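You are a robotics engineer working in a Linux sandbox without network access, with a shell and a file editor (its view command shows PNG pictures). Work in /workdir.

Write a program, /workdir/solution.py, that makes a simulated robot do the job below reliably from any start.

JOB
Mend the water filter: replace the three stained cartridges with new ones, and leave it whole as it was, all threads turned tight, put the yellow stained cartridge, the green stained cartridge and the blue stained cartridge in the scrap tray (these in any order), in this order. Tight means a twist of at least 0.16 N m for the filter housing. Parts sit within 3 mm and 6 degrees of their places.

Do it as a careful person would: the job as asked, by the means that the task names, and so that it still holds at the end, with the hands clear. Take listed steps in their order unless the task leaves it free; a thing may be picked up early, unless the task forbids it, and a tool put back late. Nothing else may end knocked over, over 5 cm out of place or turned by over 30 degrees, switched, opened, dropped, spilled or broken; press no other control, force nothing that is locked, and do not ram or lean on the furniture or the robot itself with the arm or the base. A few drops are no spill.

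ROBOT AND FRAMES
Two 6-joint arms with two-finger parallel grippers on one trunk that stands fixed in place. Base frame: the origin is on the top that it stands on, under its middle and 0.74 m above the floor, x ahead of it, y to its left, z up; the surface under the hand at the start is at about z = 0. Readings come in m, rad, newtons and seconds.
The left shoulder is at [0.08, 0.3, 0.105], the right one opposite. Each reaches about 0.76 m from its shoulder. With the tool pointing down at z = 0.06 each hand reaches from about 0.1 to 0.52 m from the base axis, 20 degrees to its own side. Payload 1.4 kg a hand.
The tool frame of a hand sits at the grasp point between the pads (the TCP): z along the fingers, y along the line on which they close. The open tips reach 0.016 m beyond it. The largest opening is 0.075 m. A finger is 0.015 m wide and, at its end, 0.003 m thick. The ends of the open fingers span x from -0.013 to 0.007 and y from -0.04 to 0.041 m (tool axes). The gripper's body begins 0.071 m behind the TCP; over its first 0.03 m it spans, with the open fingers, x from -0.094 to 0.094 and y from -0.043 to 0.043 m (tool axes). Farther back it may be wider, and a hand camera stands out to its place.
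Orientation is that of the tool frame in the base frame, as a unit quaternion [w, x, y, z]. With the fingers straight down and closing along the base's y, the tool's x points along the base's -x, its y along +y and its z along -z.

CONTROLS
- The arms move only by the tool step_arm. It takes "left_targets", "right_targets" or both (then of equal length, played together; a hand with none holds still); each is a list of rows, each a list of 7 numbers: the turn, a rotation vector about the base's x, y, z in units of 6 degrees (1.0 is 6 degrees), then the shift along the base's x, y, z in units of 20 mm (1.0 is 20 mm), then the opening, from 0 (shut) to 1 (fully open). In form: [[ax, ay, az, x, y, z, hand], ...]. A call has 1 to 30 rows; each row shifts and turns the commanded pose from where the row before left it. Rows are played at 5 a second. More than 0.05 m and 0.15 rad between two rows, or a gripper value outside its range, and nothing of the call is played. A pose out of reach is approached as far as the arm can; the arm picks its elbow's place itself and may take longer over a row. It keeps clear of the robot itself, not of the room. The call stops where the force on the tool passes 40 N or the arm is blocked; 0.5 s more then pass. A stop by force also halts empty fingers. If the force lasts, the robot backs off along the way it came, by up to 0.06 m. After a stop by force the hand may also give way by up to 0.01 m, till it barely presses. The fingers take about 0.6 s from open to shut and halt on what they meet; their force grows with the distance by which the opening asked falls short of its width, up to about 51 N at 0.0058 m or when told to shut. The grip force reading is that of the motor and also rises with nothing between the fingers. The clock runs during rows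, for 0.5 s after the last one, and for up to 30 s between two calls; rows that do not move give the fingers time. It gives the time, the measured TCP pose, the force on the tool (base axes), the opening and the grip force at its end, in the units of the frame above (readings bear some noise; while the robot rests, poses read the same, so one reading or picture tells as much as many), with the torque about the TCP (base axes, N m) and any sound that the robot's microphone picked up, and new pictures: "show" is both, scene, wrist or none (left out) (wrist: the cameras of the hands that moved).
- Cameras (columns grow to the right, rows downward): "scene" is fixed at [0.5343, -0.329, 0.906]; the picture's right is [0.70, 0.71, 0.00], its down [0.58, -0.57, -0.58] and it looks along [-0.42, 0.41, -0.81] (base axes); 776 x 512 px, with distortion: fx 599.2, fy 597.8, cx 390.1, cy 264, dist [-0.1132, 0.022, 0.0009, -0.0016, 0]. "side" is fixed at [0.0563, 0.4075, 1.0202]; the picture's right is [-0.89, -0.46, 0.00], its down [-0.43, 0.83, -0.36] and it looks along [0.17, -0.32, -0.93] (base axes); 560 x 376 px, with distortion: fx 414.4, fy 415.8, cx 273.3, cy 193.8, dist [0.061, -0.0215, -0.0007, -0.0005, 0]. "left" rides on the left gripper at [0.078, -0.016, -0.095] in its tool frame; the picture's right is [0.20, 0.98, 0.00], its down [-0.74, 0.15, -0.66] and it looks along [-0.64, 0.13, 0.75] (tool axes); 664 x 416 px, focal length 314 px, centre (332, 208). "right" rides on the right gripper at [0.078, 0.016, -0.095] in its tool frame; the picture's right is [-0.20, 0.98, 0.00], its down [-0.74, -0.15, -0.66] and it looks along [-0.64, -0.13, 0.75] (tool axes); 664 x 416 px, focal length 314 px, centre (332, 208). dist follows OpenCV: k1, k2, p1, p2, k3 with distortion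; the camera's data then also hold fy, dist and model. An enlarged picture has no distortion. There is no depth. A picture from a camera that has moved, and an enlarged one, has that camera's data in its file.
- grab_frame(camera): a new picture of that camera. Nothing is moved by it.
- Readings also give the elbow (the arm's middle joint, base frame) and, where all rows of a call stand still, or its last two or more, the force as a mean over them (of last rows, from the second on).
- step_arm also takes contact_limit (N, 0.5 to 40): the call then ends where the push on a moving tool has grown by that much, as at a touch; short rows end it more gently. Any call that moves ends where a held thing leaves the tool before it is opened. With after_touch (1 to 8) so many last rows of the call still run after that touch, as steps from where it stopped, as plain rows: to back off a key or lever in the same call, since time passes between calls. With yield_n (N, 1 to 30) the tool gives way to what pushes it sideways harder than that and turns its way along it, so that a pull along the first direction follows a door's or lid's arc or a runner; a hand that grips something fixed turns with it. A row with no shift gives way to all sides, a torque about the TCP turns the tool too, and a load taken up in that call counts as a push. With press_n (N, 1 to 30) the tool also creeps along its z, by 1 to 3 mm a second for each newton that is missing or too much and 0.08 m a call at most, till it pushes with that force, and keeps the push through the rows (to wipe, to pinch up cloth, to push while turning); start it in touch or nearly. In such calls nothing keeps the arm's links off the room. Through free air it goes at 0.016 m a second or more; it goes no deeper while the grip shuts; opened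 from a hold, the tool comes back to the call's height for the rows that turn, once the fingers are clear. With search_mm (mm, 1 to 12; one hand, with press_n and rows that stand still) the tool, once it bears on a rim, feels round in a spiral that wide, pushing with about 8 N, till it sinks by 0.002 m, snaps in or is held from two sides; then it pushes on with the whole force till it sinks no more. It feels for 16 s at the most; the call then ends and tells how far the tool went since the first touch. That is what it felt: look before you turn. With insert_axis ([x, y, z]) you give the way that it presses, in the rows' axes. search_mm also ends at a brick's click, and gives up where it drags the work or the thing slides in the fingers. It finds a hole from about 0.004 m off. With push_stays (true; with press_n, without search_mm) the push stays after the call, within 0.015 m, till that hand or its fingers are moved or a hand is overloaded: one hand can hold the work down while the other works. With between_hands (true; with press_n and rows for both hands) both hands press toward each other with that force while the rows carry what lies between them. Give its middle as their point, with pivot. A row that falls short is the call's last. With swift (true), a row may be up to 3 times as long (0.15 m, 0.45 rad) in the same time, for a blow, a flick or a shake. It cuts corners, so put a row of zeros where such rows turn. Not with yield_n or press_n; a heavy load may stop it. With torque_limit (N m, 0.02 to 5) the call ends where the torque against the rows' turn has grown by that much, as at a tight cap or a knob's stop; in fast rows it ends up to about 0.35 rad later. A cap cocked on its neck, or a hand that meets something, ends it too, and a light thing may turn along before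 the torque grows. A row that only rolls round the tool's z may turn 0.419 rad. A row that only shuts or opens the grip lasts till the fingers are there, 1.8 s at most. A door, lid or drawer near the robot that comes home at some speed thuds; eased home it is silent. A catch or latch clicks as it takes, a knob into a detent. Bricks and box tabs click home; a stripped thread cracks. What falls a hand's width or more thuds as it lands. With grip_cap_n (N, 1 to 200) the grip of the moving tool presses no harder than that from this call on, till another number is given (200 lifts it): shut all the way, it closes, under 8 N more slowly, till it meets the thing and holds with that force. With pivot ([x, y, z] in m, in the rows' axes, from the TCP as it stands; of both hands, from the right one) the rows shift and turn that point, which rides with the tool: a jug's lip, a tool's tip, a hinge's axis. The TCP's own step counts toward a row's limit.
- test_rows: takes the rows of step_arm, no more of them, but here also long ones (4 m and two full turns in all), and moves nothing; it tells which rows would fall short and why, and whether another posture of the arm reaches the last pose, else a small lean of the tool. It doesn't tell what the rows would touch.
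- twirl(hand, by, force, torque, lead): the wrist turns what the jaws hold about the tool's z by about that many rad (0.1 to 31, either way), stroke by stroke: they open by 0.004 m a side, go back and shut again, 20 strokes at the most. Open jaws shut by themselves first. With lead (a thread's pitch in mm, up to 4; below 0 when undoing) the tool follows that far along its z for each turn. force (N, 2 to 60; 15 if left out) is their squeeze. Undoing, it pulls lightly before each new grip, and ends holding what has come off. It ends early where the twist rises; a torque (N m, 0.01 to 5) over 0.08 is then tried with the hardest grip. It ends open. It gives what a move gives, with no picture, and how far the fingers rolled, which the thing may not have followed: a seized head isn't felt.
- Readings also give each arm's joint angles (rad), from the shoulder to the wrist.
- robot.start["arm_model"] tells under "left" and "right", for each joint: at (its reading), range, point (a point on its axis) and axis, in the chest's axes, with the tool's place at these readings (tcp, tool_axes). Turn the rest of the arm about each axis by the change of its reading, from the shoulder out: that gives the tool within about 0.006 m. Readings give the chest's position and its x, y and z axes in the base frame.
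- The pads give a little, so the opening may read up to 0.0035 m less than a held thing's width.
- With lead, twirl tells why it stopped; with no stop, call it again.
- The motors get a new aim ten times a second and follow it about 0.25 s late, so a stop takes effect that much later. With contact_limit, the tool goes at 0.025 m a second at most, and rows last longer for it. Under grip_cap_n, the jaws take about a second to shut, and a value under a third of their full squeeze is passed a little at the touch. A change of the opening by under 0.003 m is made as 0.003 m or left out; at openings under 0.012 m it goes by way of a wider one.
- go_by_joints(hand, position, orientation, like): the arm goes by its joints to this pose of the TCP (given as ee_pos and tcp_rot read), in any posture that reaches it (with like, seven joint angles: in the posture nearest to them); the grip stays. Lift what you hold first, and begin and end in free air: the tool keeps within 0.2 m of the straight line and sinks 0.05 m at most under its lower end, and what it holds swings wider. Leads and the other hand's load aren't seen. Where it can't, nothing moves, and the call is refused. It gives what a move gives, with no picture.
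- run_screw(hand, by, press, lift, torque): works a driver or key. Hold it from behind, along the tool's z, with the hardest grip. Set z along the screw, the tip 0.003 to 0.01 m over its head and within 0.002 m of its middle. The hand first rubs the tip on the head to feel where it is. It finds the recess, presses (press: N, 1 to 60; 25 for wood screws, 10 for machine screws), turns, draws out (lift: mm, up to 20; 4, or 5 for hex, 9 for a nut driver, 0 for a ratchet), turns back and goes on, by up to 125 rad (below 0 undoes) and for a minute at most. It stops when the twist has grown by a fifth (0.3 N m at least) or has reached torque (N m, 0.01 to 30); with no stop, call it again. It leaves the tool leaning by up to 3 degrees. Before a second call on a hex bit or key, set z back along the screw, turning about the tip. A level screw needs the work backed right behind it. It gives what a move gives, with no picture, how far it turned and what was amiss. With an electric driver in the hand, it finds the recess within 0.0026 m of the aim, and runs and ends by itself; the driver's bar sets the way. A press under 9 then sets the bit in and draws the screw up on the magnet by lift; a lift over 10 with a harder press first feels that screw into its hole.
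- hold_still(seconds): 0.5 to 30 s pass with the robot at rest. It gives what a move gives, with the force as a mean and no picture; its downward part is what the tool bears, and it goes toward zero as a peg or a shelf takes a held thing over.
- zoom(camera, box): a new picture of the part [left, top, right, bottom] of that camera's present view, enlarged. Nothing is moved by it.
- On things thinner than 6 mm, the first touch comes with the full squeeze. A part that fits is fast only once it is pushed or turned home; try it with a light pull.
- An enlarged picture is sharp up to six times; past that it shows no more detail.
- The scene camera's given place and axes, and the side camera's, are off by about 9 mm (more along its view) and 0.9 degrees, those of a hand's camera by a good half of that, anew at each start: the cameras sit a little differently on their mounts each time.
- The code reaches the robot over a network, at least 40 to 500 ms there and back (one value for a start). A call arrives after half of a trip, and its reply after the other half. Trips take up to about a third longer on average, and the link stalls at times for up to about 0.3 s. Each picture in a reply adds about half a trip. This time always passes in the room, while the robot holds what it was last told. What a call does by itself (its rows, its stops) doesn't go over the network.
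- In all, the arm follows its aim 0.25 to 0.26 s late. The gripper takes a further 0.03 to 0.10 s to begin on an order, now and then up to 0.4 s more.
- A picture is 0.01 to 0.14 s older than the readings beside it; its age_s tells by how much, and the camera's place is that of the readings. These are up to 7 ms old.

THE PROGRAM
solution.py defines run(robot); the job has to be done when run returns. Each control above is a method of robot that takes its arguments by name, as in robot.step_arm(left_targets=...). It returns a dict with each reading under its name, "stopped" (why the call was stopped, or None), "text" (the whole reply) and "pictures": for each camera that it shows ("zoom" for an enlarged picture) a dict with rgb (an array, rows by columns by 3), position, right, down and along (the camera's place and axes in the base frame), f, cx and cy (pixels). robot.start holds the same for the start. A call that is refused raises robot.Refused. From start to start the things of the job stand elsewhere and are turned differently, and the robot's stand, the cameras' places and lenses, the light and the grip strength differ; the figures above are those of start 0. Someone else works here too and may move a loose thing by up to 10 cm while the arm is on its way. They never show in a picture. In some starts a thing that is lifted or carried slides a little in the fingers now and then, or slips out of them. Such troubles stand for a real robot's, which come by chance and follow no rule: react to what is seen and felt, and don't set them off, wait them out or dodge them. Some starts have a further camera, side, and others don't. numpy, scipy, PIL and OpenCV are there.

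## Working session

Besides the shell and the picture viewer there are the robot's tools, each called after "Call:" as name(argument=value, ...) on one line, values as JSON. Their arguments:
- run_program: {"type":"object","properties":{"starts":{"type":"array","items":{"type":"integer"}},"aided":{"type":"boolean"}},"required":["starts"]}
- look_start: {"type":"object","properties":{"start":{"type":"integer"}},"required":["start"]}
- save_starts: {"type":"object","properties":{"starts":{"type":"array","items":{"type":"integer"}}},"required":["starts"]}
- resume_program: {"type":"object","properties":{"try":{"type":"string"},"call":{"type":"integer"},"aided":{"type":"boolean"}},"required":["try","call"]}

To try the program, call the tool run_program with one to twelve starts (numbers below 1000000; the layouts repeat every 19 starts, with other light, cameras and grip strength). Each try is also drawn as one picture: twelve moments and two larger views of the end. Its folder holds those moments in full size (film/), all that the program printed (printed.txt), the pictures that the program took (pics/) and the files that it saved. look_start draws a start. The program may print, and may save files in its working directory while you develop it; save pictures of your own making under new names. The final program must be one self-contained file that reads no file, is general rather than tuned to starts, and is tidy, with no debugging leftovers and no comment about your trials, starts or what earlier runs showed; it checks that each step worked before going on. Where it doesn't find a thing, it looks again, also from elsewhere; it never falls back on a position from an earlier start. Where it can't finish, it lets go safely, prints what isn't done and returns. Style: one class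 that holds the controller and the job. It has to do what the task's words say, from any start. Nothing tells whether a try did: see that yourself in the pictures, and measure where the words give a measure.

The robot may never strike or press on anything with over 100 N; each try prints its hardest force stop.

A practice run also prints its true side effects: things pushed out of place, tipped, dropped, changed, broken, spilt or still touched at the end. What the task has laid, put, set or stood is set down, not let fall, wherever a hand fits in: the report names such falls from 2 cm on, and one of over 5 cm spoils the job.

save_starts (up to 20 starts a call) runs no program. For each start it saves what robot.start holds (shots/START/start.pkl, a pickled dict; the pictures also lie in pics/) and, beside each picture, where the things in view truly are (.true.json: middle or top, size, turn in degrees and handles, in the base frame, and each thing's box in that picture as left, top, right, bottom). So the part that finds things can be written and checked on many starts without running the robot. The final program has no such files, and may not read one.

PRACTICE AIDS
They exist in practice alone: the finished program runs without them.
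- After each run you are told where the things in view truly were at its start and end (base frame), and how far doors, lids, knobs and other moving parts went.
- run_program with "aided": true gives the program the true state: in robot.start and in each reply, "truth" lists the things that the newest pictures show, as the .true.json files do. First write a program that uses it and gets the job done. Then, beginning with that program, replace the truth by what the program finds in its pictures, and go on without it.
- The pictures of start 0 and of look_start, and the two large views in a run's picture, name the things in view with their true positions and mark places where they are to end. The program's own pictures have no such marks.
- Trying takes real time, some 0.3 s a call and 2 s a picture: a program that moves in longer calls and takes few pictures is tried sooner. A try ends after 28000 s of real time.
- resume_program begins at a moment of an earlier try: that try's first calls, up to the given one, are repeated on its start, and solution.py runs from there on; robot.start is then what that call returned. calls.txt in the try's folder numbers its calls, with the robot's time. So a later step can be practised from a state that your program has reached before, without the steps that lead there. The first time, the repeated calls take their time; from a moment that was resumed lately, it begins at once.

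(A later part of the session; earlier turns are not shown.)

View /tmp/m.png

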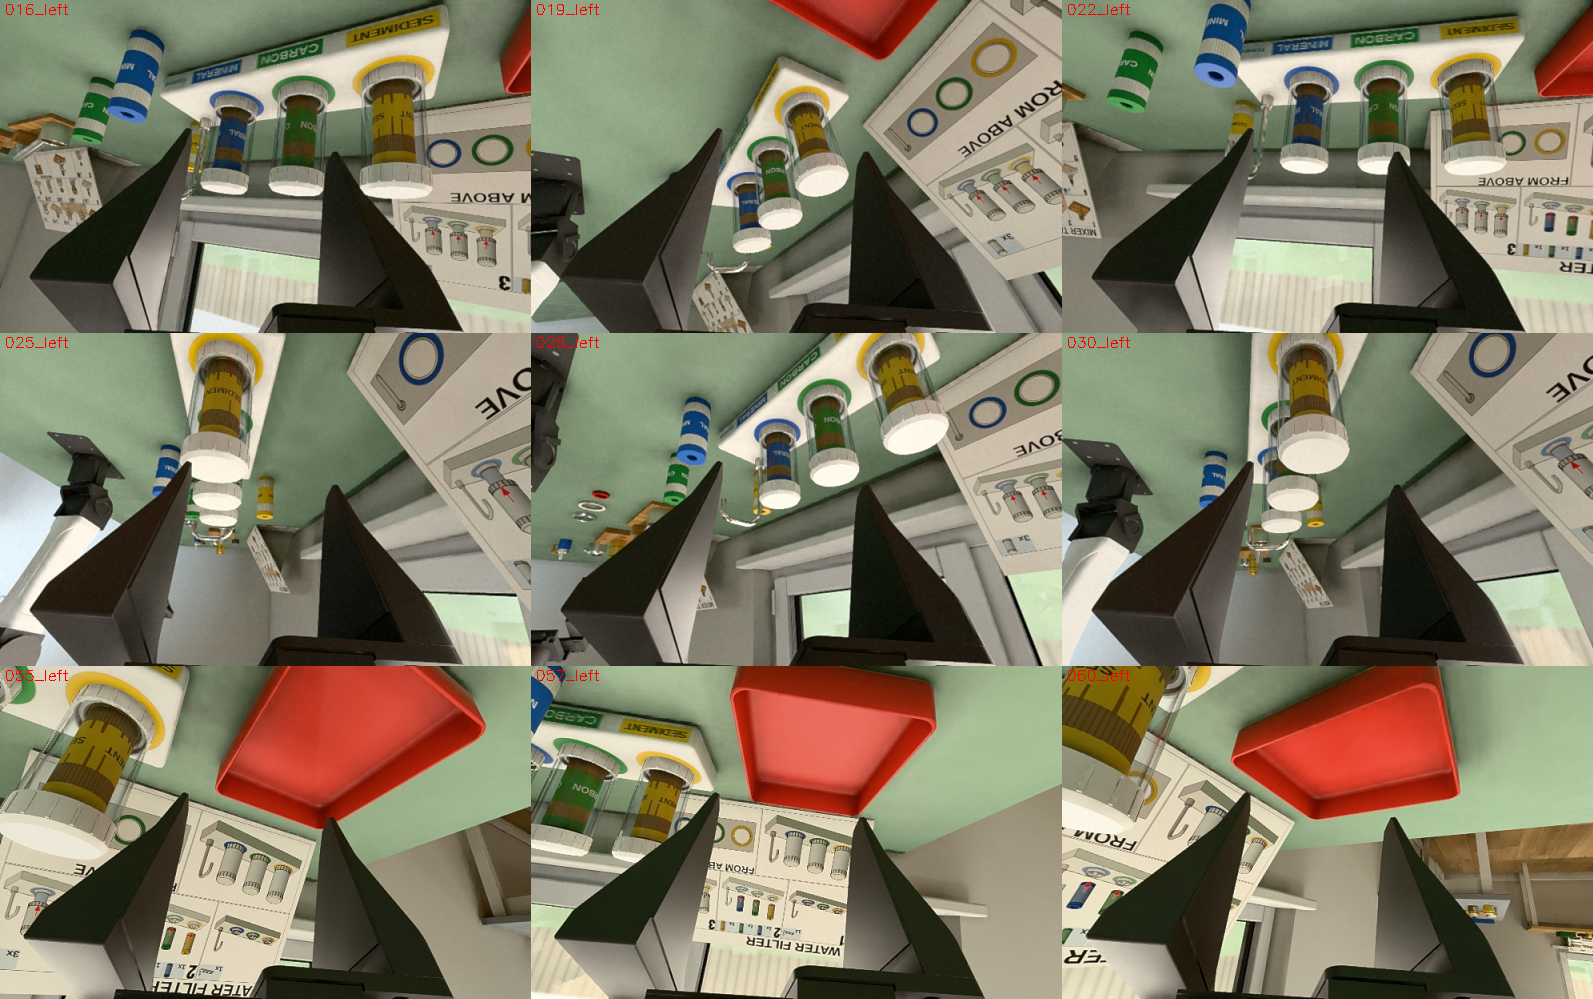

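```bash
cd /workdir; wc -l src/*.py; grep -n "def " src/b_vision.py src/c_room.py src/d_class.py
```

```text
  204 src/a_head.py
  503 src/b_vision.py
   86 src/c_room.py
 1122 src/d_class.py
 1915 total
src/b_vision.py:5:def cartridge_bands(colour, pleats):
src/b_vision.py:15:def part(bands, foot, axis=UP):
src/b_vision.py:19:def ring(colour, foot):
src/b_vision.py:23:def whole_filter(centre, row):
src/b_vision.py:28:def filter_place(parts):
src/b_vision.py:34:def middle(item):
src/b_vision.py:38:def centred(bands, centre, axis):
src/b_vision.py:42:def upright(item):
src/b_vision.py:46:def carried(item, place, axes):
src/b_vision.py:51:def seen_from(item, place, axes):
src/b_vision.py:55:def finger_parts(gap):
src/b_vision.py:61:def link_parts(side, q, model):
src/b_vision.py:69:def circle(item, eye, radius, heights, angles):
src/b_vision.py:77:def hidden(points, eye, parts):
src/b_vision.py:95:def outlines(eye, item):
src/b_vision.py:101:    def arc(radius, height, first, last, outward, inside, outside):
src/b_vision.py:130:def probes(eye, item):
src/b_vision.py:169:def tray_probes(eye, centre, angle):
src/b_vision.py:183:def likeness(rgb, colour):
src/b_vision.py:207:def make_view(picture, doubt, name):
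src/b_vision.py:216:def project(view, points):
src/b_vision.py:228:def inside(view, pixels, border=1):
src/b_vision.py:232:def sample(image, pixels):
src/b_vision.py:239:def shows(view, colour, points):
src/b_vision.py:247:def visible(view, groups, blinds):
src/b_vision.py:257:def part_probes(view, parts, others=()):
src/b_vision.py:262:def agreement(view, groups, place=lambda points: points):
src/b_vision.py:275:def match(view, groups_at, places):
src/b_vision.py:286:def exposure(view, item, others):
src/b_vision.py:293:def changes(rgb, earlier):
src/b_vision.py:300:def sightings(view, bands, centres, axis, others, changed):
src/b_vision.py:314:def sight_filter(view):
src/b_vision.py:321:        def groups_at(foot):
src/b_vision.py:338:def sight_tray(view, others, expected=None):
src/b_vision.py:340:    def scan(centres, angles):
src/b_vision.py:362:def bare(view, places, radius):
src/b_vision.py:375:def moved(points, pivot, motion):
src/b_vision.py:381:def unmoved(points, pivot, motion):
src/b_vision.py:385:def moved_part(item, pivot, motion):
src/b_vision.py:390:def coarse_motion(view, groups, pivot, prior):
src/b_vision.py:403:def find_edges(view, parts, others, reach):
src/b_vision.py:440:def camera_spread(lever, doubt):
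src/b_vision.py:447:def fit(view, parts, freedom, others=(), wide=False, axes=np.eye(3), pivot=None):
src/b_vision.py:459:    def result(motion):
src/b_vision.py:486:def fingertips(brightest):
src/c_room.py:5:def solid(centre, half, radius=0., axes=np.eye(3)):
src/c_room.py:10:def column(foot, radius, height, axis=UP):
src/c_room.py:14:def distance(points, solids):
src/c_room.py:16:    def corner(a, b):
src/c_room.py:25:def hand_balls(side, gap):
src/c_room.py:35:def forearm_points(side, q, joints):
src/c_room.py:42:def load_balls(item):
src/c_room.py:50:def marks(parts):
src/c_room.py:56:def grasp_of(thing, tilt, height=None, short=0.):
src/c_room.py:66:def grasps(thing):
src/c_room.py:75:def make_thing(name, colour, bands, grip_depth):
src/c_room.py:83:def upright_pose(grasp, axes, target):
src/d_class.py:6:    def __init__(self, robot):
src/d_class.py:30:    def call(self, control, **arguments):
src/d_class.py:39:    def read(self, arm, name):
src/d_class.py:42:    def motors(self, arm):
src/d_class.py:45:    def angles(self, arm):
src/d_class.py:50:    def pose(self, arm):
src/d_class.py:53:    def send(self, arm, commands, **options):
src/d_class.py:74:    def realign(self, arm):
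src/d_class.py:81:    def drive(self, arm, path, learn=.5, **options):
src/d_class.py:98:    def straight(self, arm, start, end, step=.015, swing=.08):
src/d_class.py:107:    def line(self, arm, place, axes, step=.015, swing=.08, **options):
src/d_class.py:111:    def approach(self, arm, place, axes, tolerance):
src/d_class.py:126:    def set_fingers(self, arm, gap):
src/d_class.py:130:    def holds(self, arm, thing):
src/d_class.py:134:    def grip(self, arm, thing):
src/d_class.py:143:    def station(self, colour):
src/d_class.py:146:    def placed(self, *but):
src/d_class.py:150:    def filter_parts(self):
src/d_class.py:154:    def blinds(self, *but):
src/d_class.py:159:    def robot_base(self):
src/d_class.py:162:    def solids(self, *but):
src/d_class.py:180:    def clearance(self, arm, q, but=(), loaded=True, gap=FULL_GAP):
src/d_class.py:200:    def route(self, arm, goal):
src/d_class.py:232:    def travel(self, arm, goal):
src/d_class.py:242:    def rest(self, arm, outward=REST_TURNS[0], reach=.23):
src/d_class.py:250:    def make_room(self, arm):
src/d_class.py:257:    def fixed_view(self, name, **zoom):
src/d_class.py:268:    def enlarged(self, view, target, half):
src/d_class.py:278:    def survey(self):
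src/d_class.py:290:    def set_filter(self, centre, row):
src/d_class.py:299:    def find_filter(self):
src/d_class.py:319:    def correct_cameras(self):
src/d_class.py:335:    def find_tray(self):
src/d_class.py:344:    def candidates(self, view, thing, centre, half):
src/d_class.py:367:    def examine(self, view, thing, guess):
src/d_class.py:382:    def settle(self, thing, findings):
src/d_class.py:393:    def floor(self, places):
src/d_class.py:399:    def in_tray(self, places, margin=0.):
src/d_class.py:405:    def find_things(self):
src/d_class.py:430:    def nearest_arm(self, place):
src/d_class.py:436:    def hand_view(self, arm):
src/d_class.py:449:    def viewpoints(self, arm, points, blinds, room=.02, along=None):
src/d_class.py:478:    def look(self, arm, points, blinds, near, visited, along=None):
src/d_class.py:489:    def calibrate(self, arm):
src/d_class.py:514:    def solve_model(self, arm):
src/d_class.py:519:        def misses(model):
src/d_class.py:534:    def measure_filter(self, view, close=False):
src/d_class.py:547:    def measure(self, view, thing):
src/d_class.py:569:    def seat_height(self, thing):
src/d_class.py:572:    def station_marks(self, colour):
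src/d_class.py:576:    def seek(self, arm, thing, near=None):
src/d_class.py:592:    def inspect(self, arm, thing, near=None):
src/d_class.py:596:    def check(self, arm, thing):
src/d_class.py:606:    def measure_tray(self, view):
src/d_class.py:613:    def inspect_tray(self, arm, near=None):
src/d_class.py:624:    def measure_load(self, arm, view):
src/d_class.py:640:    def rise(self, thing, site):
src/d_class.py:646:    def ways(self, arm, thing, grasp, target, rise, gap=None):
src/d_class.py:661:    def best_way(self, arm, thing, grasp, target, site):
src/d_class.py:669:    def merits(self, thing, target, site):
src/d_class.py:675:    def seat(self, thing):
src/d_class.py:678:    def tray_places(self, thing):
src/d_class.py:688:    def table_places(self, thing):
src/d_class.py:702:    def plan(self, thing, targets, site, onward=None):
src/d_class.py:726:    def pick(self, arm, thing, grasp):
src/d_class.py:746:    def comes_up(self, arm, axes):
src/d_class.py:756:    def load_height(self, arm, target):
src/d_class.py:760:    def lower(self, arm, way, target):
src/d_class.py:771:    def release(self, arm, way, target, site):
src/d_class.py:779:    def set_down(self, arm, target, site):
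src/d_class.py:790:    def line_up(self, arm, way, height):
src/d_class.py:801:    def insert(self, arm):
src/d_class.py:827:    def wiggle(self, arm, place, axes):
src/d_class.py:834:    def transfer(self, thing, site):
src/d_class.py:851:    def park(self, thing, site):
src/d_class.py:861:    def stand_up(self, thing):
src/d_class.py:880:    def plan_drag(self, thing, arms):
src/d_class.py:903:    def drag(self, thing):
src/d_class.py:928:    def plan_strokes(self, housing, arms):
src/d_class.py:947:    def wind(self, housing, way, amount):
src/d_class.py:976:    def stroke(self, arm, place, last, way):
src/d_class.py:988:    def meets_stop(self, arm, way):
src/d_class.py:1005:    def unscrew(self, housing):
src/d_class.py:1010:    def tighten(self, housing):
src/d_class.py:1020:    def next_step(self):
src/d_class.py:1054:    def free_hands(self):
src/d_class.py:1068:    def begin(self):
src/d_class.py:1074:    def attempt(self, step):
src/d_class.py:1085:    def not_done(self):
src/d_class.py:1091:    def put_aside(self, arm):
src/d_class.py:1102:    def work(self):
src/d_class.py:1119:def run(robot):
```

```bash
cd /workdir; sed -n 165,372p src/b_vision.py; sed -n 484,503p src/b_vision.py
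```

```text
        groups.append((around(.003, [.016], np.arange(3) * 2.1), 'table', True, .04 * (steep - .6)))
    return groups


def tray_probes(eye, centre, angle):
    axes, along = about(2, angle), np.linspace(-.85, .85, 7)[:, None]
    groups = []
    for i, sign in product((0, 1), (-1, 1)):
        outward, beside = sign * axes[:, i], along * TRAY_HALF[1 - i] * axes[:, 1 - i]
        edge = centre + TRAY_HALF[i] * outward + beside
        wall_shows = (eye - edge[3]) @ outward > 0
        groups += [(edge - .007 * outward + TRAY_RIM * UP, 'red', True, .01),
                   (edge + .007 * outward + (0 if wall_shows else TRAY_RIM) * UP, 'red', False, .01)]
    return groups + [(grid(centre + TRAY_RIM * UP, .05, .025), 'red', True, .01)] * 2


# ---------------------------------------------------------------- pictures

def likeness(rgb, colour):
    """From 0 to 1: how well each pixel fits the colour. The table is a pale green."""
    hsv = cv2.cvtColor(np.float32(rgb).reshape(-1, 1, 3) / 255, cv2.COLOR_RGB2HSV)
    hue, saturation, value = np.moveaxis(hsv.reshape(rgb.shape), -1, 0)
    greenness = rgb @ [-1.5, 3, -1.5] / (rgb.sum(-1) + 1)
    if colour == 'white':
        return ramp(saturation, .28, .16) * ramp(value, .22, .4) * ramp(greenness, .17, .11)
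    if colour == 'pale':
        return ramp(saturation, .38, .24) * ramp(value, .22, .36)
    if colour == 'table':
        return ramp(greenness, .07, .12) * ramp(greenness, .45, .32)
    if colour == 'dark':
        return ramp(value, .5, .3)
    centre, half, least = HUES[colour]
    vivid = np.maximum(ramp(saturation, least - .06, least + .06),
                       ramp(saturation, .22, .32) * ramp(saturation + 2 * value, 1.5, 1.7))
    if colour == 'green':
        vivid = np.maximum(vivid * ramp(greenness, .22, .3), ramp(greenness, .32, .42))
    if colour == 'brown':
        vivid = ramp(saturation, .22, .32) * ramp(saturation, .92, .8) * ramp(value, .85, .7)
    return (ramp(np.abs((hue - centre + 180) % 360 - 180), half + 6, half) * vivid
            * ramp(value, .08, .16))


def make_view(picture, doubt, name):
    u, _, v = np.linalg.svd(np.column_stack([picture[k] for k in ('right', 'down', 'along')]))
    return Record(rgb=np.float32(picture['rgb']), eye=np.array(picture['position'], float),
                  axes=u @ v, focal=np.array([picture['f'], picture.get('fy', picture['f'])]),
                  centre=np.array([picture['cx'], picture['cy']]) - .5, doubt=doubt,
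                  lens=np.array(picture.get('dist', np.zeros(5)), float),
                  name=name, maps={}, blinds=[])


def project(view, points):
    local = (points - view.eye) @ view.axes
    x, y = np.moveaxis(np.clip(local[..., :2] / np.maximum(local[..., 2:], 1e-6), -9, 9), -1, 0)
    if view.lens.any():
        k1, k2, p1, p2, k3 = view.lens
        r2 = np.minimum(x * x + y * y, 1)
        radial = 1 + r2 * (k1 + r2 * (k2 + r2 * k3))
        x, y = (x * radial + 2 * p1 * x * y + p2 * (r2 + 2 * x * x),
                y * radial + p1 * (r2 + 2 * y * y) + 2 * p2 * x * y)
    return np.stack([x, y], -1) * view.focal + view.centre


def inside(view, pixels, border=1):
    return ((pixels > border) & (pixels < np.array(view.rgb.shape[1::-1]) - 1 - border)).all(-1)


def sample(image, pixels):
    flat, values = np.float32(pixels).reshape(1, -1, 2), [image[0, :0]]
    values += [cv2.remap(image, flat[:, i:i + 30000], None, cv2.INTER_LINEAR,
                         borderMode=cv2.BORDER_REPLICATE)[0] for i in range(0, flat.shape[1], 30000)]
    return np.concatenate(values).reshape(pixels.shape[:-1] + image.shape[2:])


def shows(view, colour, points):
    """How well the colour shows at the points; 0 outside the picture."""
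    if colour not in view.maps:
        view.maps[colour] = np.float32(likeness(view.rgb, colour))
    pixels = project(view, points)
    return sample(view.maps[colour], pixels) * inside(view, pixels)


def visible(view, groups, blinds):
    """The probes that nothing hides, each group with its weight in place of its width."""
    points = np.vstack([group[0] for group in groups])
    free = np.split(~hidden(points, view.eye, [*blinds, *view.blinds]),
                    np.cumsum([len(group[0]) for group in groups])[:-1])
    scale = view.focal[0] / np.linalg.norm(view.eye - points.mean(0))
    return [(points[mask], colour, wanted, ramp(width * scale, 1, 5))
            for (points, colour, wanted, width), mask in zip(groups, free) if mask.sum() > 1]


def part_probes(view, parts, others=()):
    groups = [group for item in parts for group in probes(view.eye, item)]
    return visible(view, groups, [*parts, *others])


def agreement(view, groups, place=lambda points: points):
    """From 0 to 1, for each way of placing the probes: how well they fit the picture."""
    logs, weights, wanted_weights = 0, 1e-6, 0
    for points, colour, wanted, weight in groups:
        points = place(points)
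        seen = inside(view, project(view, points)).mean(-1)
        share = shows(view, colour, points).mean(-1) / np.maximum(seen, 1e-6)
        weight = weight * np.minimum(2 * seen, 1)
        logs = logs + weight * np.log(.08 + .92 * np.clip(share if wanted else 1 - share, 0, 1))
        weights, wanted_weights = weights + weight, wanted_weights + wanted * weight
    return np.exp(logs / weights) * ramp(wanted_weights, .5, 1.8)


def match(view, groups_at, places):
    """Agreement at each of the places, with the probes that groups_at makes for a place nearby."""
    scores, cells = np.zeros(len(places)), np.round(places / .08)
    for cell in np.unique(cells, axis=0):
        members = (cells == cell).all(1)
        centre = places[members].mean(0)
        shifts = (places[members] - centre)[:, None]
        scores[members] = agreement(view, groups_at(centre), lambda points: points + shifts)
    return scores


def exposure(view, item, others):
    """A factor below 1 for a part that is partly hidden, since its colours then prove less."""
    points = np.vstack([group[0] for group in probes(view.eye, item)])
    free = inside(view, project(view, points)) & ~hidden(points, view.eye, [*others, *view.blinds])
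    return .4 + .6 * ramp(free.mean(), .2, .9)


def changes(rgb, earlier):
    """From 0 to 1: where a picture differs from an earlier one."""
    ratio = np.log((cv2.GaussianBlur(rgb, (0, 0), 1.5) + 20)
                   / (cv2.GaussianBlur(earlier, (0, 0), 1.5) + 20))
    return np.float32(ramp(np.abs(ratio - np.median(ratio, (0, 1))).max(-1), .1, .25))


def sightings(view, bands, centres, axis, others, changed):
    """The best few (score, part) for a thing along the axis with its middle at any centre."""
    ends = [centres + sign * (bands[-1][2] / 2 - .006) * axis for sign in (-1, 1)]
    centres = centres[np.maximum(*(shows(view, bands[0][3], end) * sample(changed, project(view, end))
                                   for end in ends)) > .3]
    scores = match(view, lambda at: part_probes(view, [centred(bands, at, axis)], others), centres)
    found = []
    while len(found) < 8 and scores.max(initial=0) > .45:
        item = centred(bands, centres[scores.argmax()], axis)
        found.append((scores.max() * exposure(view, item, others), item))
        scores[np.linalg.norm(centres - middle(item), axis=1) < .03] = 0
    return found


def sight_filter(view):
    """The best (score, foot of the middle station, heading of the row) in a picture."""
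    step = .004
    feet = grid(TABLE_MIDDLE + DECK * UP, TABLE_HALF, step)
    shape = tuple(len(np.unique(feet[:, k])) for k in (0, 1))
    maps = []
    for colour in COLOURS:
        def groups_at(foot):
            return part_probes(view, [ring(colour, foot), part(HOUSING_BANDS, foot)])

        rim = feet[:, None] + .033 * heading(SPINS[::2])
        likely = shows(view, colour, rim).sum(1) > 1
        scores = np.zeros(len(feet), np.float32)
        scores[likely] = match(view, groups_at, feet[likely])
        maps.append(np.log(.15 + cv2.dilate(scores.reshape(shape), np.ones((2, 2)))))
    best = (0, None, None)
    for angle in np.arange(0, 360, 2) * DEG:
        shift = np.round(STATION_PITCH / step * heading(angle)[:2]).astype(int)
        total = sum(np.roll(scores, shift * (1 - k), (0, 1)) for k, scores in enumerate(maps))
        if np.exp(total.max() / 3) - .15 > best[0]:
            best = (np.exp(total.max() / 3) - .15, feet[total.argmax()], angle)
    return best


def sight_tray(view, others, expected=None):
    """The best (score, centre, heading) of the tray: anywhere, or near where it is expected."""
    def scan(centres, angles):
        best = (0, TABLE_MIDDLE, 0.)
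        for angle in angles if len(centres) else ():
            scores = match(view, lambda at: visible(view, tray_probes(view.eye, at, angle), others),
                           centres)
            if expected:
                scores -= 1.5 * (np.linalg.norm(centres - expected.centre, axis=1)
                                 + .1 * abs(angle - expected.angle))
            if scores.max() > best[0]:
                best = (scores.max(), centres[scores.argmax()], angle)
        return best

    if expected:
        _, centre, angle = scan(grid(expected.centre, .065, .008),
                                expected.angle + np.arange(-2, 3) * 6 * DEG)
    else:
        centres = grid(TABLE_MIDDLE, TABLE_HALF, .012)
        _, centre, angle = scan(centres[shows(view, 'red', centres + TRAY_RIM * UP) > .3],
                                SPINS[:12])
    return scan(grid(centre, .019, .003), angle + np.arange(-3, 4) * 3 * DEG)


def bare(view, places, radius):
    """Which places on the table show nothing but its colour for the radius around them."""
    offsets = np.vstack([share * radius * heading(SPINS[::3]) for share in (.2, .6, 1)])
    pixels = project(view, places[:, None] + offsets)
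    colours = sample(cv2.GaussianBlur(view.rgb, (0, 0), 1), pixels) + 1
    level = colours.sum(-1)
    tint, within = colours / level[..., None], inside(view, pixels)
    if within.sum() < 100:
        return np.zeros(len(places), bool)
    same = np.abs(tint - np.median(tint[within], 0)).max(-1) < .035
    return (within & same & (np.abs(np.log(level / np.median(level[within]))) < .6)).mean(1) > .9


def fingertips(brightest):
    """Pixels of both fingertips, from the brightest value that each pixel has shown."""
    grey = cv2.GaussianBlur(np.float32(brightest), (0, 0), .7)
    dark = np.percentile(grey[200:330, 150:520], 10)
    light = np.percentile(grey[90:220, 180:480], 70)
    mask = cv2.morphologyEx(np.uint8(grey < (dark + light) / 2), cv2.MORPH_OPEN, np.ones((3, 3)))
    tips = []
    for left, right in ((170, 332), (332, 500)):
        count, labels, stats, _ = cv2.connectedComponentsWithStats(mask[100:260, left:right])
        rooted = [i for i in range(1, count) if stats[i, 1] + stats[i, 3] == 160 and stats[i, 1]]
        if not rooted:
            return None
        rows, columns = np.nonzero(labels == max(rooted, key=lambda i: stats[i, 4]))
        x, y = columns[rows <= rows.min() + 1].mean() + left, rows.min() + 100.
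        column = cv2.getRectSubPix(grey, (1, 11), (float(x), float(y)))[:, 0]
        low, span = column[-3:].mean(), max(column[:3].mean() - column[-3:].mean(), 1)
        tips.append((x, y - 5.5 + np.clip((column - low) / span, 0, 1).sum()))
    return np.array(tips)
```

```bash
cd /workdir; sed -n 1,30p src/d_class.py; sed -n 240,640p src/d_class.py
```

```text
class FilterMender:
    """The controller and the job. A RuntimeError is a setback, after which the job is resumed."""

    def __init__(self, robot):
        self.robot, self.reading = robot, robot.start
        self.random = np.random.default_rng(0)
        self.arms = [Record(name=name, side=side, model=np.zeros(18), sights=[], tips=None,
                            lag=np.outer([-1, 1], FRICTION_LAG), gap=FULL_GAP, load=None,
                            grasp=None, rest=None) for name, side in SIDES.items()]
        for arm in self.arms:
            arm.first = arm.command = self.motors(arm)
        self.cameras = {name: Record(turn=np.eye(3), shift=np.zeros(3), doubt=FIXED_DOUBT,
                                     first=None)
                        for name in ('scene', 'side') if name in robot.start['pictures']}
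        self.centre = self.row = self.tray = None
        self.housings, self.stained, self.new = ({
            colour: make_thing(name.format(colour), colour, bands(colour), depth)
            for colour in COLOURS} for name, bands, depth in (
                ('the housing of the {} station', lambda colour: HOUSING_BANDS, .013),
                ('the {} stained cartridge', partial(cartridge_bands, pleats='brown'), .022),
                ('the new {} cartridge', partial(cartridge_bands, pleats='pale'), .022)))
        self.things = [*self.housings.values(), *self.stained.values(), *self.new.values()]
        for housing in self.housings.values():
            housing.free, housing.tight = False, True

    # ------------------------------------------------------------ readings and controls

    def call(self, control, **arguments):
            raise RuntimeError(f'the {arm.name} arm met something on its way')

    def rest(self, arm, outward=REST_TURNS[0], reach=.23):
        """Fold the arm above everything; turned outward, it is in nobody's way."""
        if arm.rest != outward:
            azimuth = arm.side * outward
            place = arm_base(arm.side) + reach * heading(azimuth) + .125 * UP
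            self.travel(arm, inverse(arm.side, place, attitude(azimuth, 25 * DEG)))
            arm.rest = outward

    def make_room(self, arm):
        for other in self.arms:
            if other is not arm:
                self.rest(other)

    # ------------------------------------------------------------ the fixed cameras

    def fixed_view(self, name, **zoom):
        reply = self.call('zoom' if zoom else 'grab_frame', camera=name, **zoom)
        camera = self.cameras[name]
        view = make_view(reply['pictures']['zoom' if zoom else name], camera.doubt, name)
        view.eye, view.axes = camera.turn @ view.eye + camera.shift, camera.turn @ view.axes
        if camera.first is None:
            camera.first = view.rgb
        view.blinds = [link for arm in self.arms
                       for link in link_parts(arm.side, self.angles(arm), arm.model)]
        return view

    def enlarged(self, view, target, half):
        """The part of a fixed camera's view round the target; a hand camera is near enough."""
        if view.name not in self.cameras:
            return view
        size = np.array(view.rgb.shape[1::-1])
        reach = half * view.focal[0] / np.linalg.norm(target - view.eye) * size / size[1]
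        reach = np.minimum(reach, size / 2 - 1)
        centre = np.clip(project(view, target), reach, size - reach)
        return self.fixed_view(view.name, box=[int(x) for x in (*centre - reach, *centre + reach)])

    def survey(self):
        """Lists of views of the table: by the fixed cameras past the arms, then by the hands."""
        for outward in REST_TURNS:
            for arm in self.arms:
                self.rest(arm, outward)
            yield [self.fixed_view(name) for name in self.cameras]
        for arm in self.arms:
            self.make_room(arm)
            for outward in SWEEP_TURNS:
                self.rest(arm, outward, .19)
                yield [self.hand_view(arm)]

    def set_filter(self, centre, row):
        """Move the filter in the mind, and with it all that stands on its stations."""
        if self.centre is not None:
            axes = about(2, row - self.row)
            for thing in self.things:
                if thing.site == 'station':
                    thing.foot, thing.axis = centre + axes @ (thing.foot - self.centre), axes @ thing.axis
        self.centre, self.row = np.r_[centre[:2], DECK], row

    def find_filter(self):
        for views in self.survey():
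            found = []
            for view in views:
                _, centre, row = sight_filter(view)
                if centre is None:
                    continue
                seen = fit(self.enlarged(view, centre + .05 * UP, .15), whole_filter(centre, row),
                           FILTER_SHIFTS[2], wide=True)
                if seen.edges > 120 and seen.share > .35 and seen.score > .55:
                    found.append((seen.edges * seen.score * -view.axes[2, 2], seen.parts))
            if found:
                break
        else:
            raise RuntimeError('the filter was not found')
        self.set_filter(*filter_place(max(found, key=lambda pair: pair[0])[1]))
        for thing in (*self.housings.values(), *self.stained.values()):
            thing.foot, thing.site, thing.seated = self.station(thing.colour), 'station', True
        self.correct_cameras()

    def correct_cameras(self):
        """Correct the poses of the fixed cameras by how the filter looks to them."""
        for views in islice(self.survey(), len(REST_TURNS)):
            for whole in (view for view in views if view.doubt == FIXED_DOUBT):
                view = self.enlarged(whole, self.centre + .05 * UP, .17)
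                seen = fit(view, self.filter_parts(), FILTER_SHIFTS[1], wide=True)
                if seen.edges > 100 and seen.share > .35 and seen.score > .55:
                    camera, (there, row) = self.cameras[view.name], filter_place(seen.parts)
                    spin = about(2, self.row - row)
                    camera.turn = spin @ seen.view.axes @ view.axes.T
                    camera.shift = (self.centre + spin @ (seen.view.eye - there)
                                    - camera.turn @ view.eye)
                    camera.doubt = CORRECTED_DOUBT
            if all(camera.doubt == CORRECTED_DOUBT for camera in self.cameras.values()):
                break

    def find_tray(self):
        for views in self.survey():
            score, centre, angle = max((sight_tray(view, self.blinds()) for view in views),
                                       key=lambda found: found[0])
            if score > .7:
                self.tray = Record(centre=centre, angle=angle)
                return self.inspect_tray(self.nearest_arm(centre))
        raise RuntimeError('the scrap tray was not found')

    def candidates(self, view, thing, centre, half):
        """The best few (score, part) for where the thing may stand or, once moved, lie."""
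        others, solids = self.blinds(thing), self.solids(thing)
        spots = grid(centre * [1, 1, 0], half, .005)
        spots[:, 2] = self.floor(spots)
        lying, changed, found = [], np.ones(view.rgb.shape[:2], np.float32), []
        if thing.foot is not None:
            lying = heading(SPINS if thing.bands is HOUSING_BANDS else SPINS[:12])
        if thing.bands is HOUSING_BANDS and view.name in self.cameras:
            changed = changes(view.rgb, self.cameras[view.name].first)
        for (height, axes), on_deck in product(((thing.length / 2, [UP]), (thing.radius, lying)),
                                               (False, True)):
            centres = spots[(spots[:, 2] > TRAY_FLOOR) == on_deck] + height * UP
            centres = centres[distance(centres, solids) > thing.radius - .008]
            found += [(score * (1 - .3 * on_deck), item) for axis in axes for score, item
                      in sightings(view, thing.bands, centres, axis, others, changed)]
        best = []
        for score, item in sorted(found, key=lambda pair: -pair[0]):
            if score > .45 and not any(np.linalg.norm(middle(item) - middle(other)) < .03
                                       and upright(item) == upright(other) for _, other in best):
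                best.append((score, item))
        return best[:4]

    def examine(self, view, thing, guess):
        """How well, from 0 to 1, the thing's outline fits near the guess, and the part that fits."""
        score, share = (.45, .28) if self.in_tray(middle(guess)) else (.62, .45)
        guesses, freedom = [guess], ON_TABLE
        if not upright(guess) or guess.foot[2] > DECK / 2:
            freedom = ANYHOW
        if not upright(guess) and thing.bands is HOUSING_BANDS:
            guesses.append(centred(thing.bands, middle(guess), -guess.axis))
        for wide in (False, True):
            fits = [fit(view, [item], freedom, self.blinds(thing), wide) for item in guesses]
            seen = max(fits, key=lambda seen: seen.score + .2 * seen.share + .1 * (seen is fits[0]))
            if seen.score > score and seen.share > share and seen.edges > 25:
                return seen.score * seen.share, seen.parts[0]
        return 0, None

    def settle(self, thing, findings):
        """Take the best of the findings to be the thing; tells whether there was any."""
        quality, item = max(findings, key=lambda found: found[0], default=(0, None))
        if quality:
            thing.foot, thing.axis, thing.seated = item.foot, item.axis, False
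            thing.site = 'tray' if self.in_tray(middle(item)) else 'table'
            thing.fallen = not upright(item) or item.foot[2] > DECK / 2
            if item.axis[2] > .95 and np.linalg.norm(item.foot - self.seat(thing).foot) < .025:
                thing.site, thing.fallen = 'station', False
        return quality > 0

    def floor(self, places):
        """The height of the surface at the places: table, tray or the filter's deck."""
        centre, half, _, _ = FILTER_SOLIDS[0]
        local = (places - self.centre) @ about(2, self.row) - centre
        return DECK * (np.abs(local) < half)[..., :2].all(-1) + TRAY_FLOOR * self.in_tray(places)

    def in_tray(self, places, margin=0.):
        if not self.tray:
            return np.zeros(places.shape[:-1], bool)
        local = (places - self.tray.centre) @ about(2, self.tray.angle)
        return (np.abs(local[..., :2]) < TRAY_HALF - margin).all(-1)

    def find_things(self):
        """Find every thing whose place is not known, then take a close look at it."""
        unknown = [thing for thing in self.things if thing.site is None]
        for thing in (thing for thing in unknown if thing.foot is not None):
            seat = self.seat(thing)
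            if np.linalg.norm((thing.foot - seat.foot)[:2]) < .1:
                thing.site, thing.foot, thing.axis, thing.fallen = 'station', seat.foot, UP, False
                if self.seek(self.nearest_arm(seat.foot), thing):
                    return
        for views in self.survey():
            for thing in (thing for thing in self.things if thing.site is None):
                guesses = sorted(((score, view, guess) for view in views for score, guess
                                  in self.candidates(view, thing, TABLE_MIDDLE, TABLE_HALF)),
                                 key=lambda found: -found[0])
                self.settle(thing, [self.examine(self.enlarged(view, middle(item), .15), thing, item)
                                    for score, view, item in guesses[:5]
                                    if score > .75 * guesses[0][0]])
            missing = [thing for thing in self.things if thing.site is None]
            if not missing:
                break
        else:
            raise RuntimeError(f'{missing[0].name} was not found')
        for thing in sorted(unknown, key=lambda thing: -thing.foot[1]):
            self.inspect(self.nearest_arm(middle(thing)), thing)

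    def nearest_arm(self, place):
        return min(self.arms, key=lambda arm: bool(arm.load)
                   + abs(np.linalg.norm(place - arm_base(arm.side)) - .35))

    # ------------------------------------------------------------ the hand cameras

    def hand_view(self, arm):
        """A picture from the hand, placed by the arm's model; a load is measured in it too."""
        picture = self.call('grab_frame', camera=arm.name)['pictures'][arm.name]
        view = make_view(picture, HAND_DOUBTS[(len(arm.sights) + 4) // 5], arm.name)
        (place, axes), (eye, optics) = self.pose(arm), camera_mount(arm.side, arm.model)
        view.eye, view.axes = place + axes @ eye, axes @ optics
        fingers = finger_parts(self.read(arm, 'finger_gap'))
        view.blinds = [carried(item, place, axes) for item in fingers]
        if arm.load:
            self.measure_load(arm, view)
            view.blinds.append(carried(arm.grasp, place, axes))
        return view

    def viewpoints(self, arm, points, blinds, room=.02, along=None):
        """Postures near the points, and how well the hand camera sees them from each.

        If a direction is given, it is better to look along it, either way.
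        """
        draw, centre = partial(self.random.uniform, size=700), points.mean(0)
        radial = np.arctan2(*(centre - arm_base(arm.side))[1::-1])
        azimuth = radial + draw(-1, 1) * draw(.3, 1.7)
        tilt = draw(0, .65)
        if arm.load:
            tilt = np.arctan2(-arm.grasp.axis[0], -arm.grasp.axis[2]) + draw(-.25, .1)
        place = centre - draw(-.03, .2)[:, None] * heading(azimuth + draw(-.6, .6))
        place[:, 2] = draw(.14, .27)
        axes = attitude(azimuth, tilt)
        q = true_angles(arm.side, place, axes, arm.model)
        usable = joint_margin(q) > .08
        usable[usable] = self.clearance(arm, q[usable]) > room
        place, axes, (eye, optics) = place[usable], axes[usable], camera_mount(arm.side, arm.model)
        local = (points - place[:, None]) @ axes
        sight = (local - eye) @ optics
        shown = (np.abs(sight[..., :2]) < sight[..., 2:] * [.95, .6]).all(-1)
        shown &= ~hidden(local, eye, finger_parts(arm.gap) + ([arm.grasp] if arm.load else []))
        eyes = place + axes @ eye
        shown &= ~hidden(np.broadcast_to(points, local.shape), eyes[:, None], blinds)
        if not shown.any():
            raise RuntimeError(f'the {arm.name} hand finds no place to look from')
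        slant = 1 if along is None else ramp(np.abs(unit(eyes - centre) @ along), -.2, .75)
        return q[usable], slant * (shown * ramp(sight[..., 2], .7, .22)).mean(1)

    def look(self, arm, points, blinds, near, visited, along=None):
        """Take a picture of the points from a posture like near and unlike those visited."""
        self.make_room(arm)
        q, shown = self.viewpoints(arm, points, blinds, along=along)
        merit = shown - (0 if near is None else .25 * np.linalg.norm(q - near, axis=1))
        for old in visited:
            merit -= .5 * ramp(np.linalg.norm(q - old, axis=1), .7, 0)
        visited.append(q[merit.argmax()])
        self.travel(arm, visited[-1])
        return self.hand_view(arm)

    def calibrate(self, arm):
        """Learn the arm's errors from views of the filter in postures that differ widely."""
        self.make_room(arm)
        parts, visited, brightest = self.filter_parts(), [], 0
        while len(arm.sights) < 6:
            if len(visited) > 11:
                raise RuntimeError(f'the {arm.name} hand camera does not see the filter')
            q, shown = self.viewpoints(arm, marks(parts), [], .04 if arm.sights else .055)
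            novelty = np.min([np.linalg.norm(q - old, axis=1) for old in visited] or [0 * shown], 0)
            merit = np.minimum(shown, .65) + .3 * np.minimum(novelty, 1.5) * (len(arm.sights) > 0)
            high = true_pose(arm.side, q, arm.model)[0][:, 2] > .17
            visited.append(q[(merit + .1 * shown + .2 * np.minimum(novelty, .5) + high).argmax()])
            self.travel(arm, visited[-1])
            view = self.hand_view(arm)
            brightest = np.maximum(brightest, view.rgb.max(2))
            tips = fingertips(brightest)
            arm.tips = None if tips is None else (tips - view.centre) / view.focal
            seen = fit(view, parts, STILL, self.blinds(*parts), wide=True)
            if seen.edges > 100 and seen.share > .45 and seen.score > .6:
                floor = camera_spread(seen.pivot - seen.view.eye, (.1 * DEG, .0005))
                spread = np.linalg.inv(seen.certainty + np.eye(6)) + floor
                arm.sights.append((self.angles(arm), seen.view.eye, seen.view.axes, seen.pivot,
                                   np.linalg.cholesky(np.linalg.inv(spread)).T))
                self.solve_model(arm)

    def solve_model(self, arm):
        q, eyes, optics, pivots, weights = map(np.array, zip(*arm.sights))
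        levers = np.einsum('nj,nji->ni', pivots - eyes, optics)
        first = forward(arm.side, arm.first)[0]

        def misses(model):
            place, axes, _ = true_pose(arm.side, q, model)
            eye, mount = camera_mount(arm.side, model)
            seem = np.c_[turn_vector(axes @ mount @ optics.transpose(0, 2, 1)),
                         place + np.einsum('nij,nj->ni', axes, eye + levers @ mount.T) - pivots]
            found = [model / MODEL_SPREAD, np.einsum('nij,nj->ni', weights, seem).ravel(),
                     (true_pose(arm.side, arm.first, model)[0] - first) / [.025, .025, .012]]
            if arm.tips is not None:
                sight = (FINGERTIP + np.outer([-1, 1], [0, .039, 0]) - eye) @ mount
                found.append((sight[:, :2] / sight[:, 2:] - arm.tips).ravel() / .002)
            return np.concatenate(found)

        arm.model = least_squares(misses, arm.model, x_scale=MODEL_SPREAD, loss='soft_l1',
                                  f_scale=2., max_nfev=25).x

    def measure_filter(self, view, close=False):
        """Update the filter's place; gives the view as corrected by it, or None.

        From close by, only the rings are trusted.
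        """
        parts = self.filter_parts()[:3 if close else None]
        for wide in (False,) if close else (False, True):
            seen = fit(view, parts, FILTER_SHIFTS[2 * wide], self.blinds(*parts), wide)
            if seen.edges > (20 if close else 50) and seen.share > .5 and (close or seen.score > .6):
                self.set_filter(*filter_place(seen.parts))
                return seen.view
        return None

    def measure(self, view, thing):
        """Update the thing's place from a view of a hand camera; tells whether it was seen."""
        if thing.site != 'station':
            findings = [self.examine(view, thing, thing)]
            if findings[0][0] < .5:
                findings += [self.examine(view, thing, guess) for _, guess
                             in self.candidates(view, thing, middle(thing), .14)]
            return self.settle(thing, findings) and (thing.site != 'station'
                                                     or self.measure(view, thing))
        view = self.measure_filter(view)
        if view is None:
            return False
        for wide in (False, True):
            seen = fit(view, [thing], ON_STATION, self.blinds(thing), wide)
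            if seen.edges > 30 and seen.share > .45 and seen.score > .55:
                thing.foot, thing.axis = seen.parts[0].foot, seen.parts[0].axis
                offset = thing.foot - self.station(thing.colour)
                thing.seated = (np.hypot(*offset[:2]) < .004 and thing.axis[2] > np.cos(4 * DEG)
                                and offset[2] < self.seat_height(thing) + .003)
                return True
        return False

    def seat_height(self, thing):
        return THREAD_RISE if thing.bands is HOUSING_BANDS else 0.

    def station_marks(self, colour):
        rings = [ring(other, self.station(other)) for other in (*COLOURS, colour)]
        return marks(rings + [housing for housing in self.housings.values() if housing.tight])[::2]

    def seek(self, arm, thing, near=None):
        """Measure a thing with the hand camera, from up to three places; tells if it was seen."""
        points, visited = marks([thing]), []
        blinds = [other for other in self.placed(thing) if other.site != 'station']
        if thing.site == 'station':
            points = np.vstack([points, points, self.station_marks(thing.colour)])
        else:
            blinds = self.placed(thing)
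        along = thing.axis if thing.fallen and near is None else None
        for _ in range(3):
            if self.measure(self.look(arm, points, blinds, near, visited, along), thing):
                return True
        if not thing.tight:
            thing.site, thing.seated = None, False
        return False

    def inspect(self, arm, thing, near=None):
        if not self.seek(arm, thing, near):
            raise RuntimeError(f'{thing.name} is not where it was')

    def check(self, arm, thing):
        """A last look from just above a thing; gives the small shift that it shows."""
        seen = fit(self.hand_view(arm), [thing], NEARBY, self.blinds(thing))
        if seen.sought > 40 and seen.share < .35 and seen.score < .85:
            raise RuntimeError(f'{thing.name} has been moved')
        before = thing.foot
        if seen.edges > 30:
            thing.foot = seen.parts[0].foot
        return thing.foot - before

    def measure_tray(self, view):
        """Update the tray's place from a view of a hand camera; tells whether it was seen."""
        score, centre, angle = sight_tray(view, self.blinds(), self.tray)
        if score > .72:
            self.tray = Record(centre=centre, angle=angle)
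        return score > .72

    def inspect_tray(self, arm, near=None):
        """Measure the tray; if it has gone, it has to be found again with all that it holds."""
        rim = self.tray.centre + grid(TRAY_RIM * UP, TRAY_HALF + .001, .02) @ about(2, -self.tray.angle)
        rim, visited = rim[~self.in_tray(rim, .01)], []
        if not any(self.measure_tray(self.look(arm, rim, self.placed(), near, visited))
                   for _ in range(3)):
            self.tray = None
            for thing in (thing for thing in self.things if thing.site == 'tray'):
                thing.site = None
            raise RuntimeError('the scrap tray is not where it was')

    def measure_load(self, arm, view):
        """Update how the load lies in the fingers."""
        place, axes = self.pose(arm)
        view = Record(**{**vars(view), 'doubt': (.02 * DEG, .0001)})
        fits = []
        for slack in (1, 2, 3.5):
            fits.append(fit(view, [carried(arm.grasp, place, axes)], slack * IN_FINGERS, (),
                            slack > 1, axes, place))
            if fits[-1].edges > 30 and min(fits[-1].share, fits[-1].score) > .55:
                break
        seen = max(fits, key=lambda seen: seen.share + .5 * seen.score)
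        if seen.edges > 30 and seen.share > .45:
            arm.grasp = seen_from(seen.parts[0], place, axes)

    # ------------------------------------------------------------ planning grasps

    def rise(self, thing, site):
```

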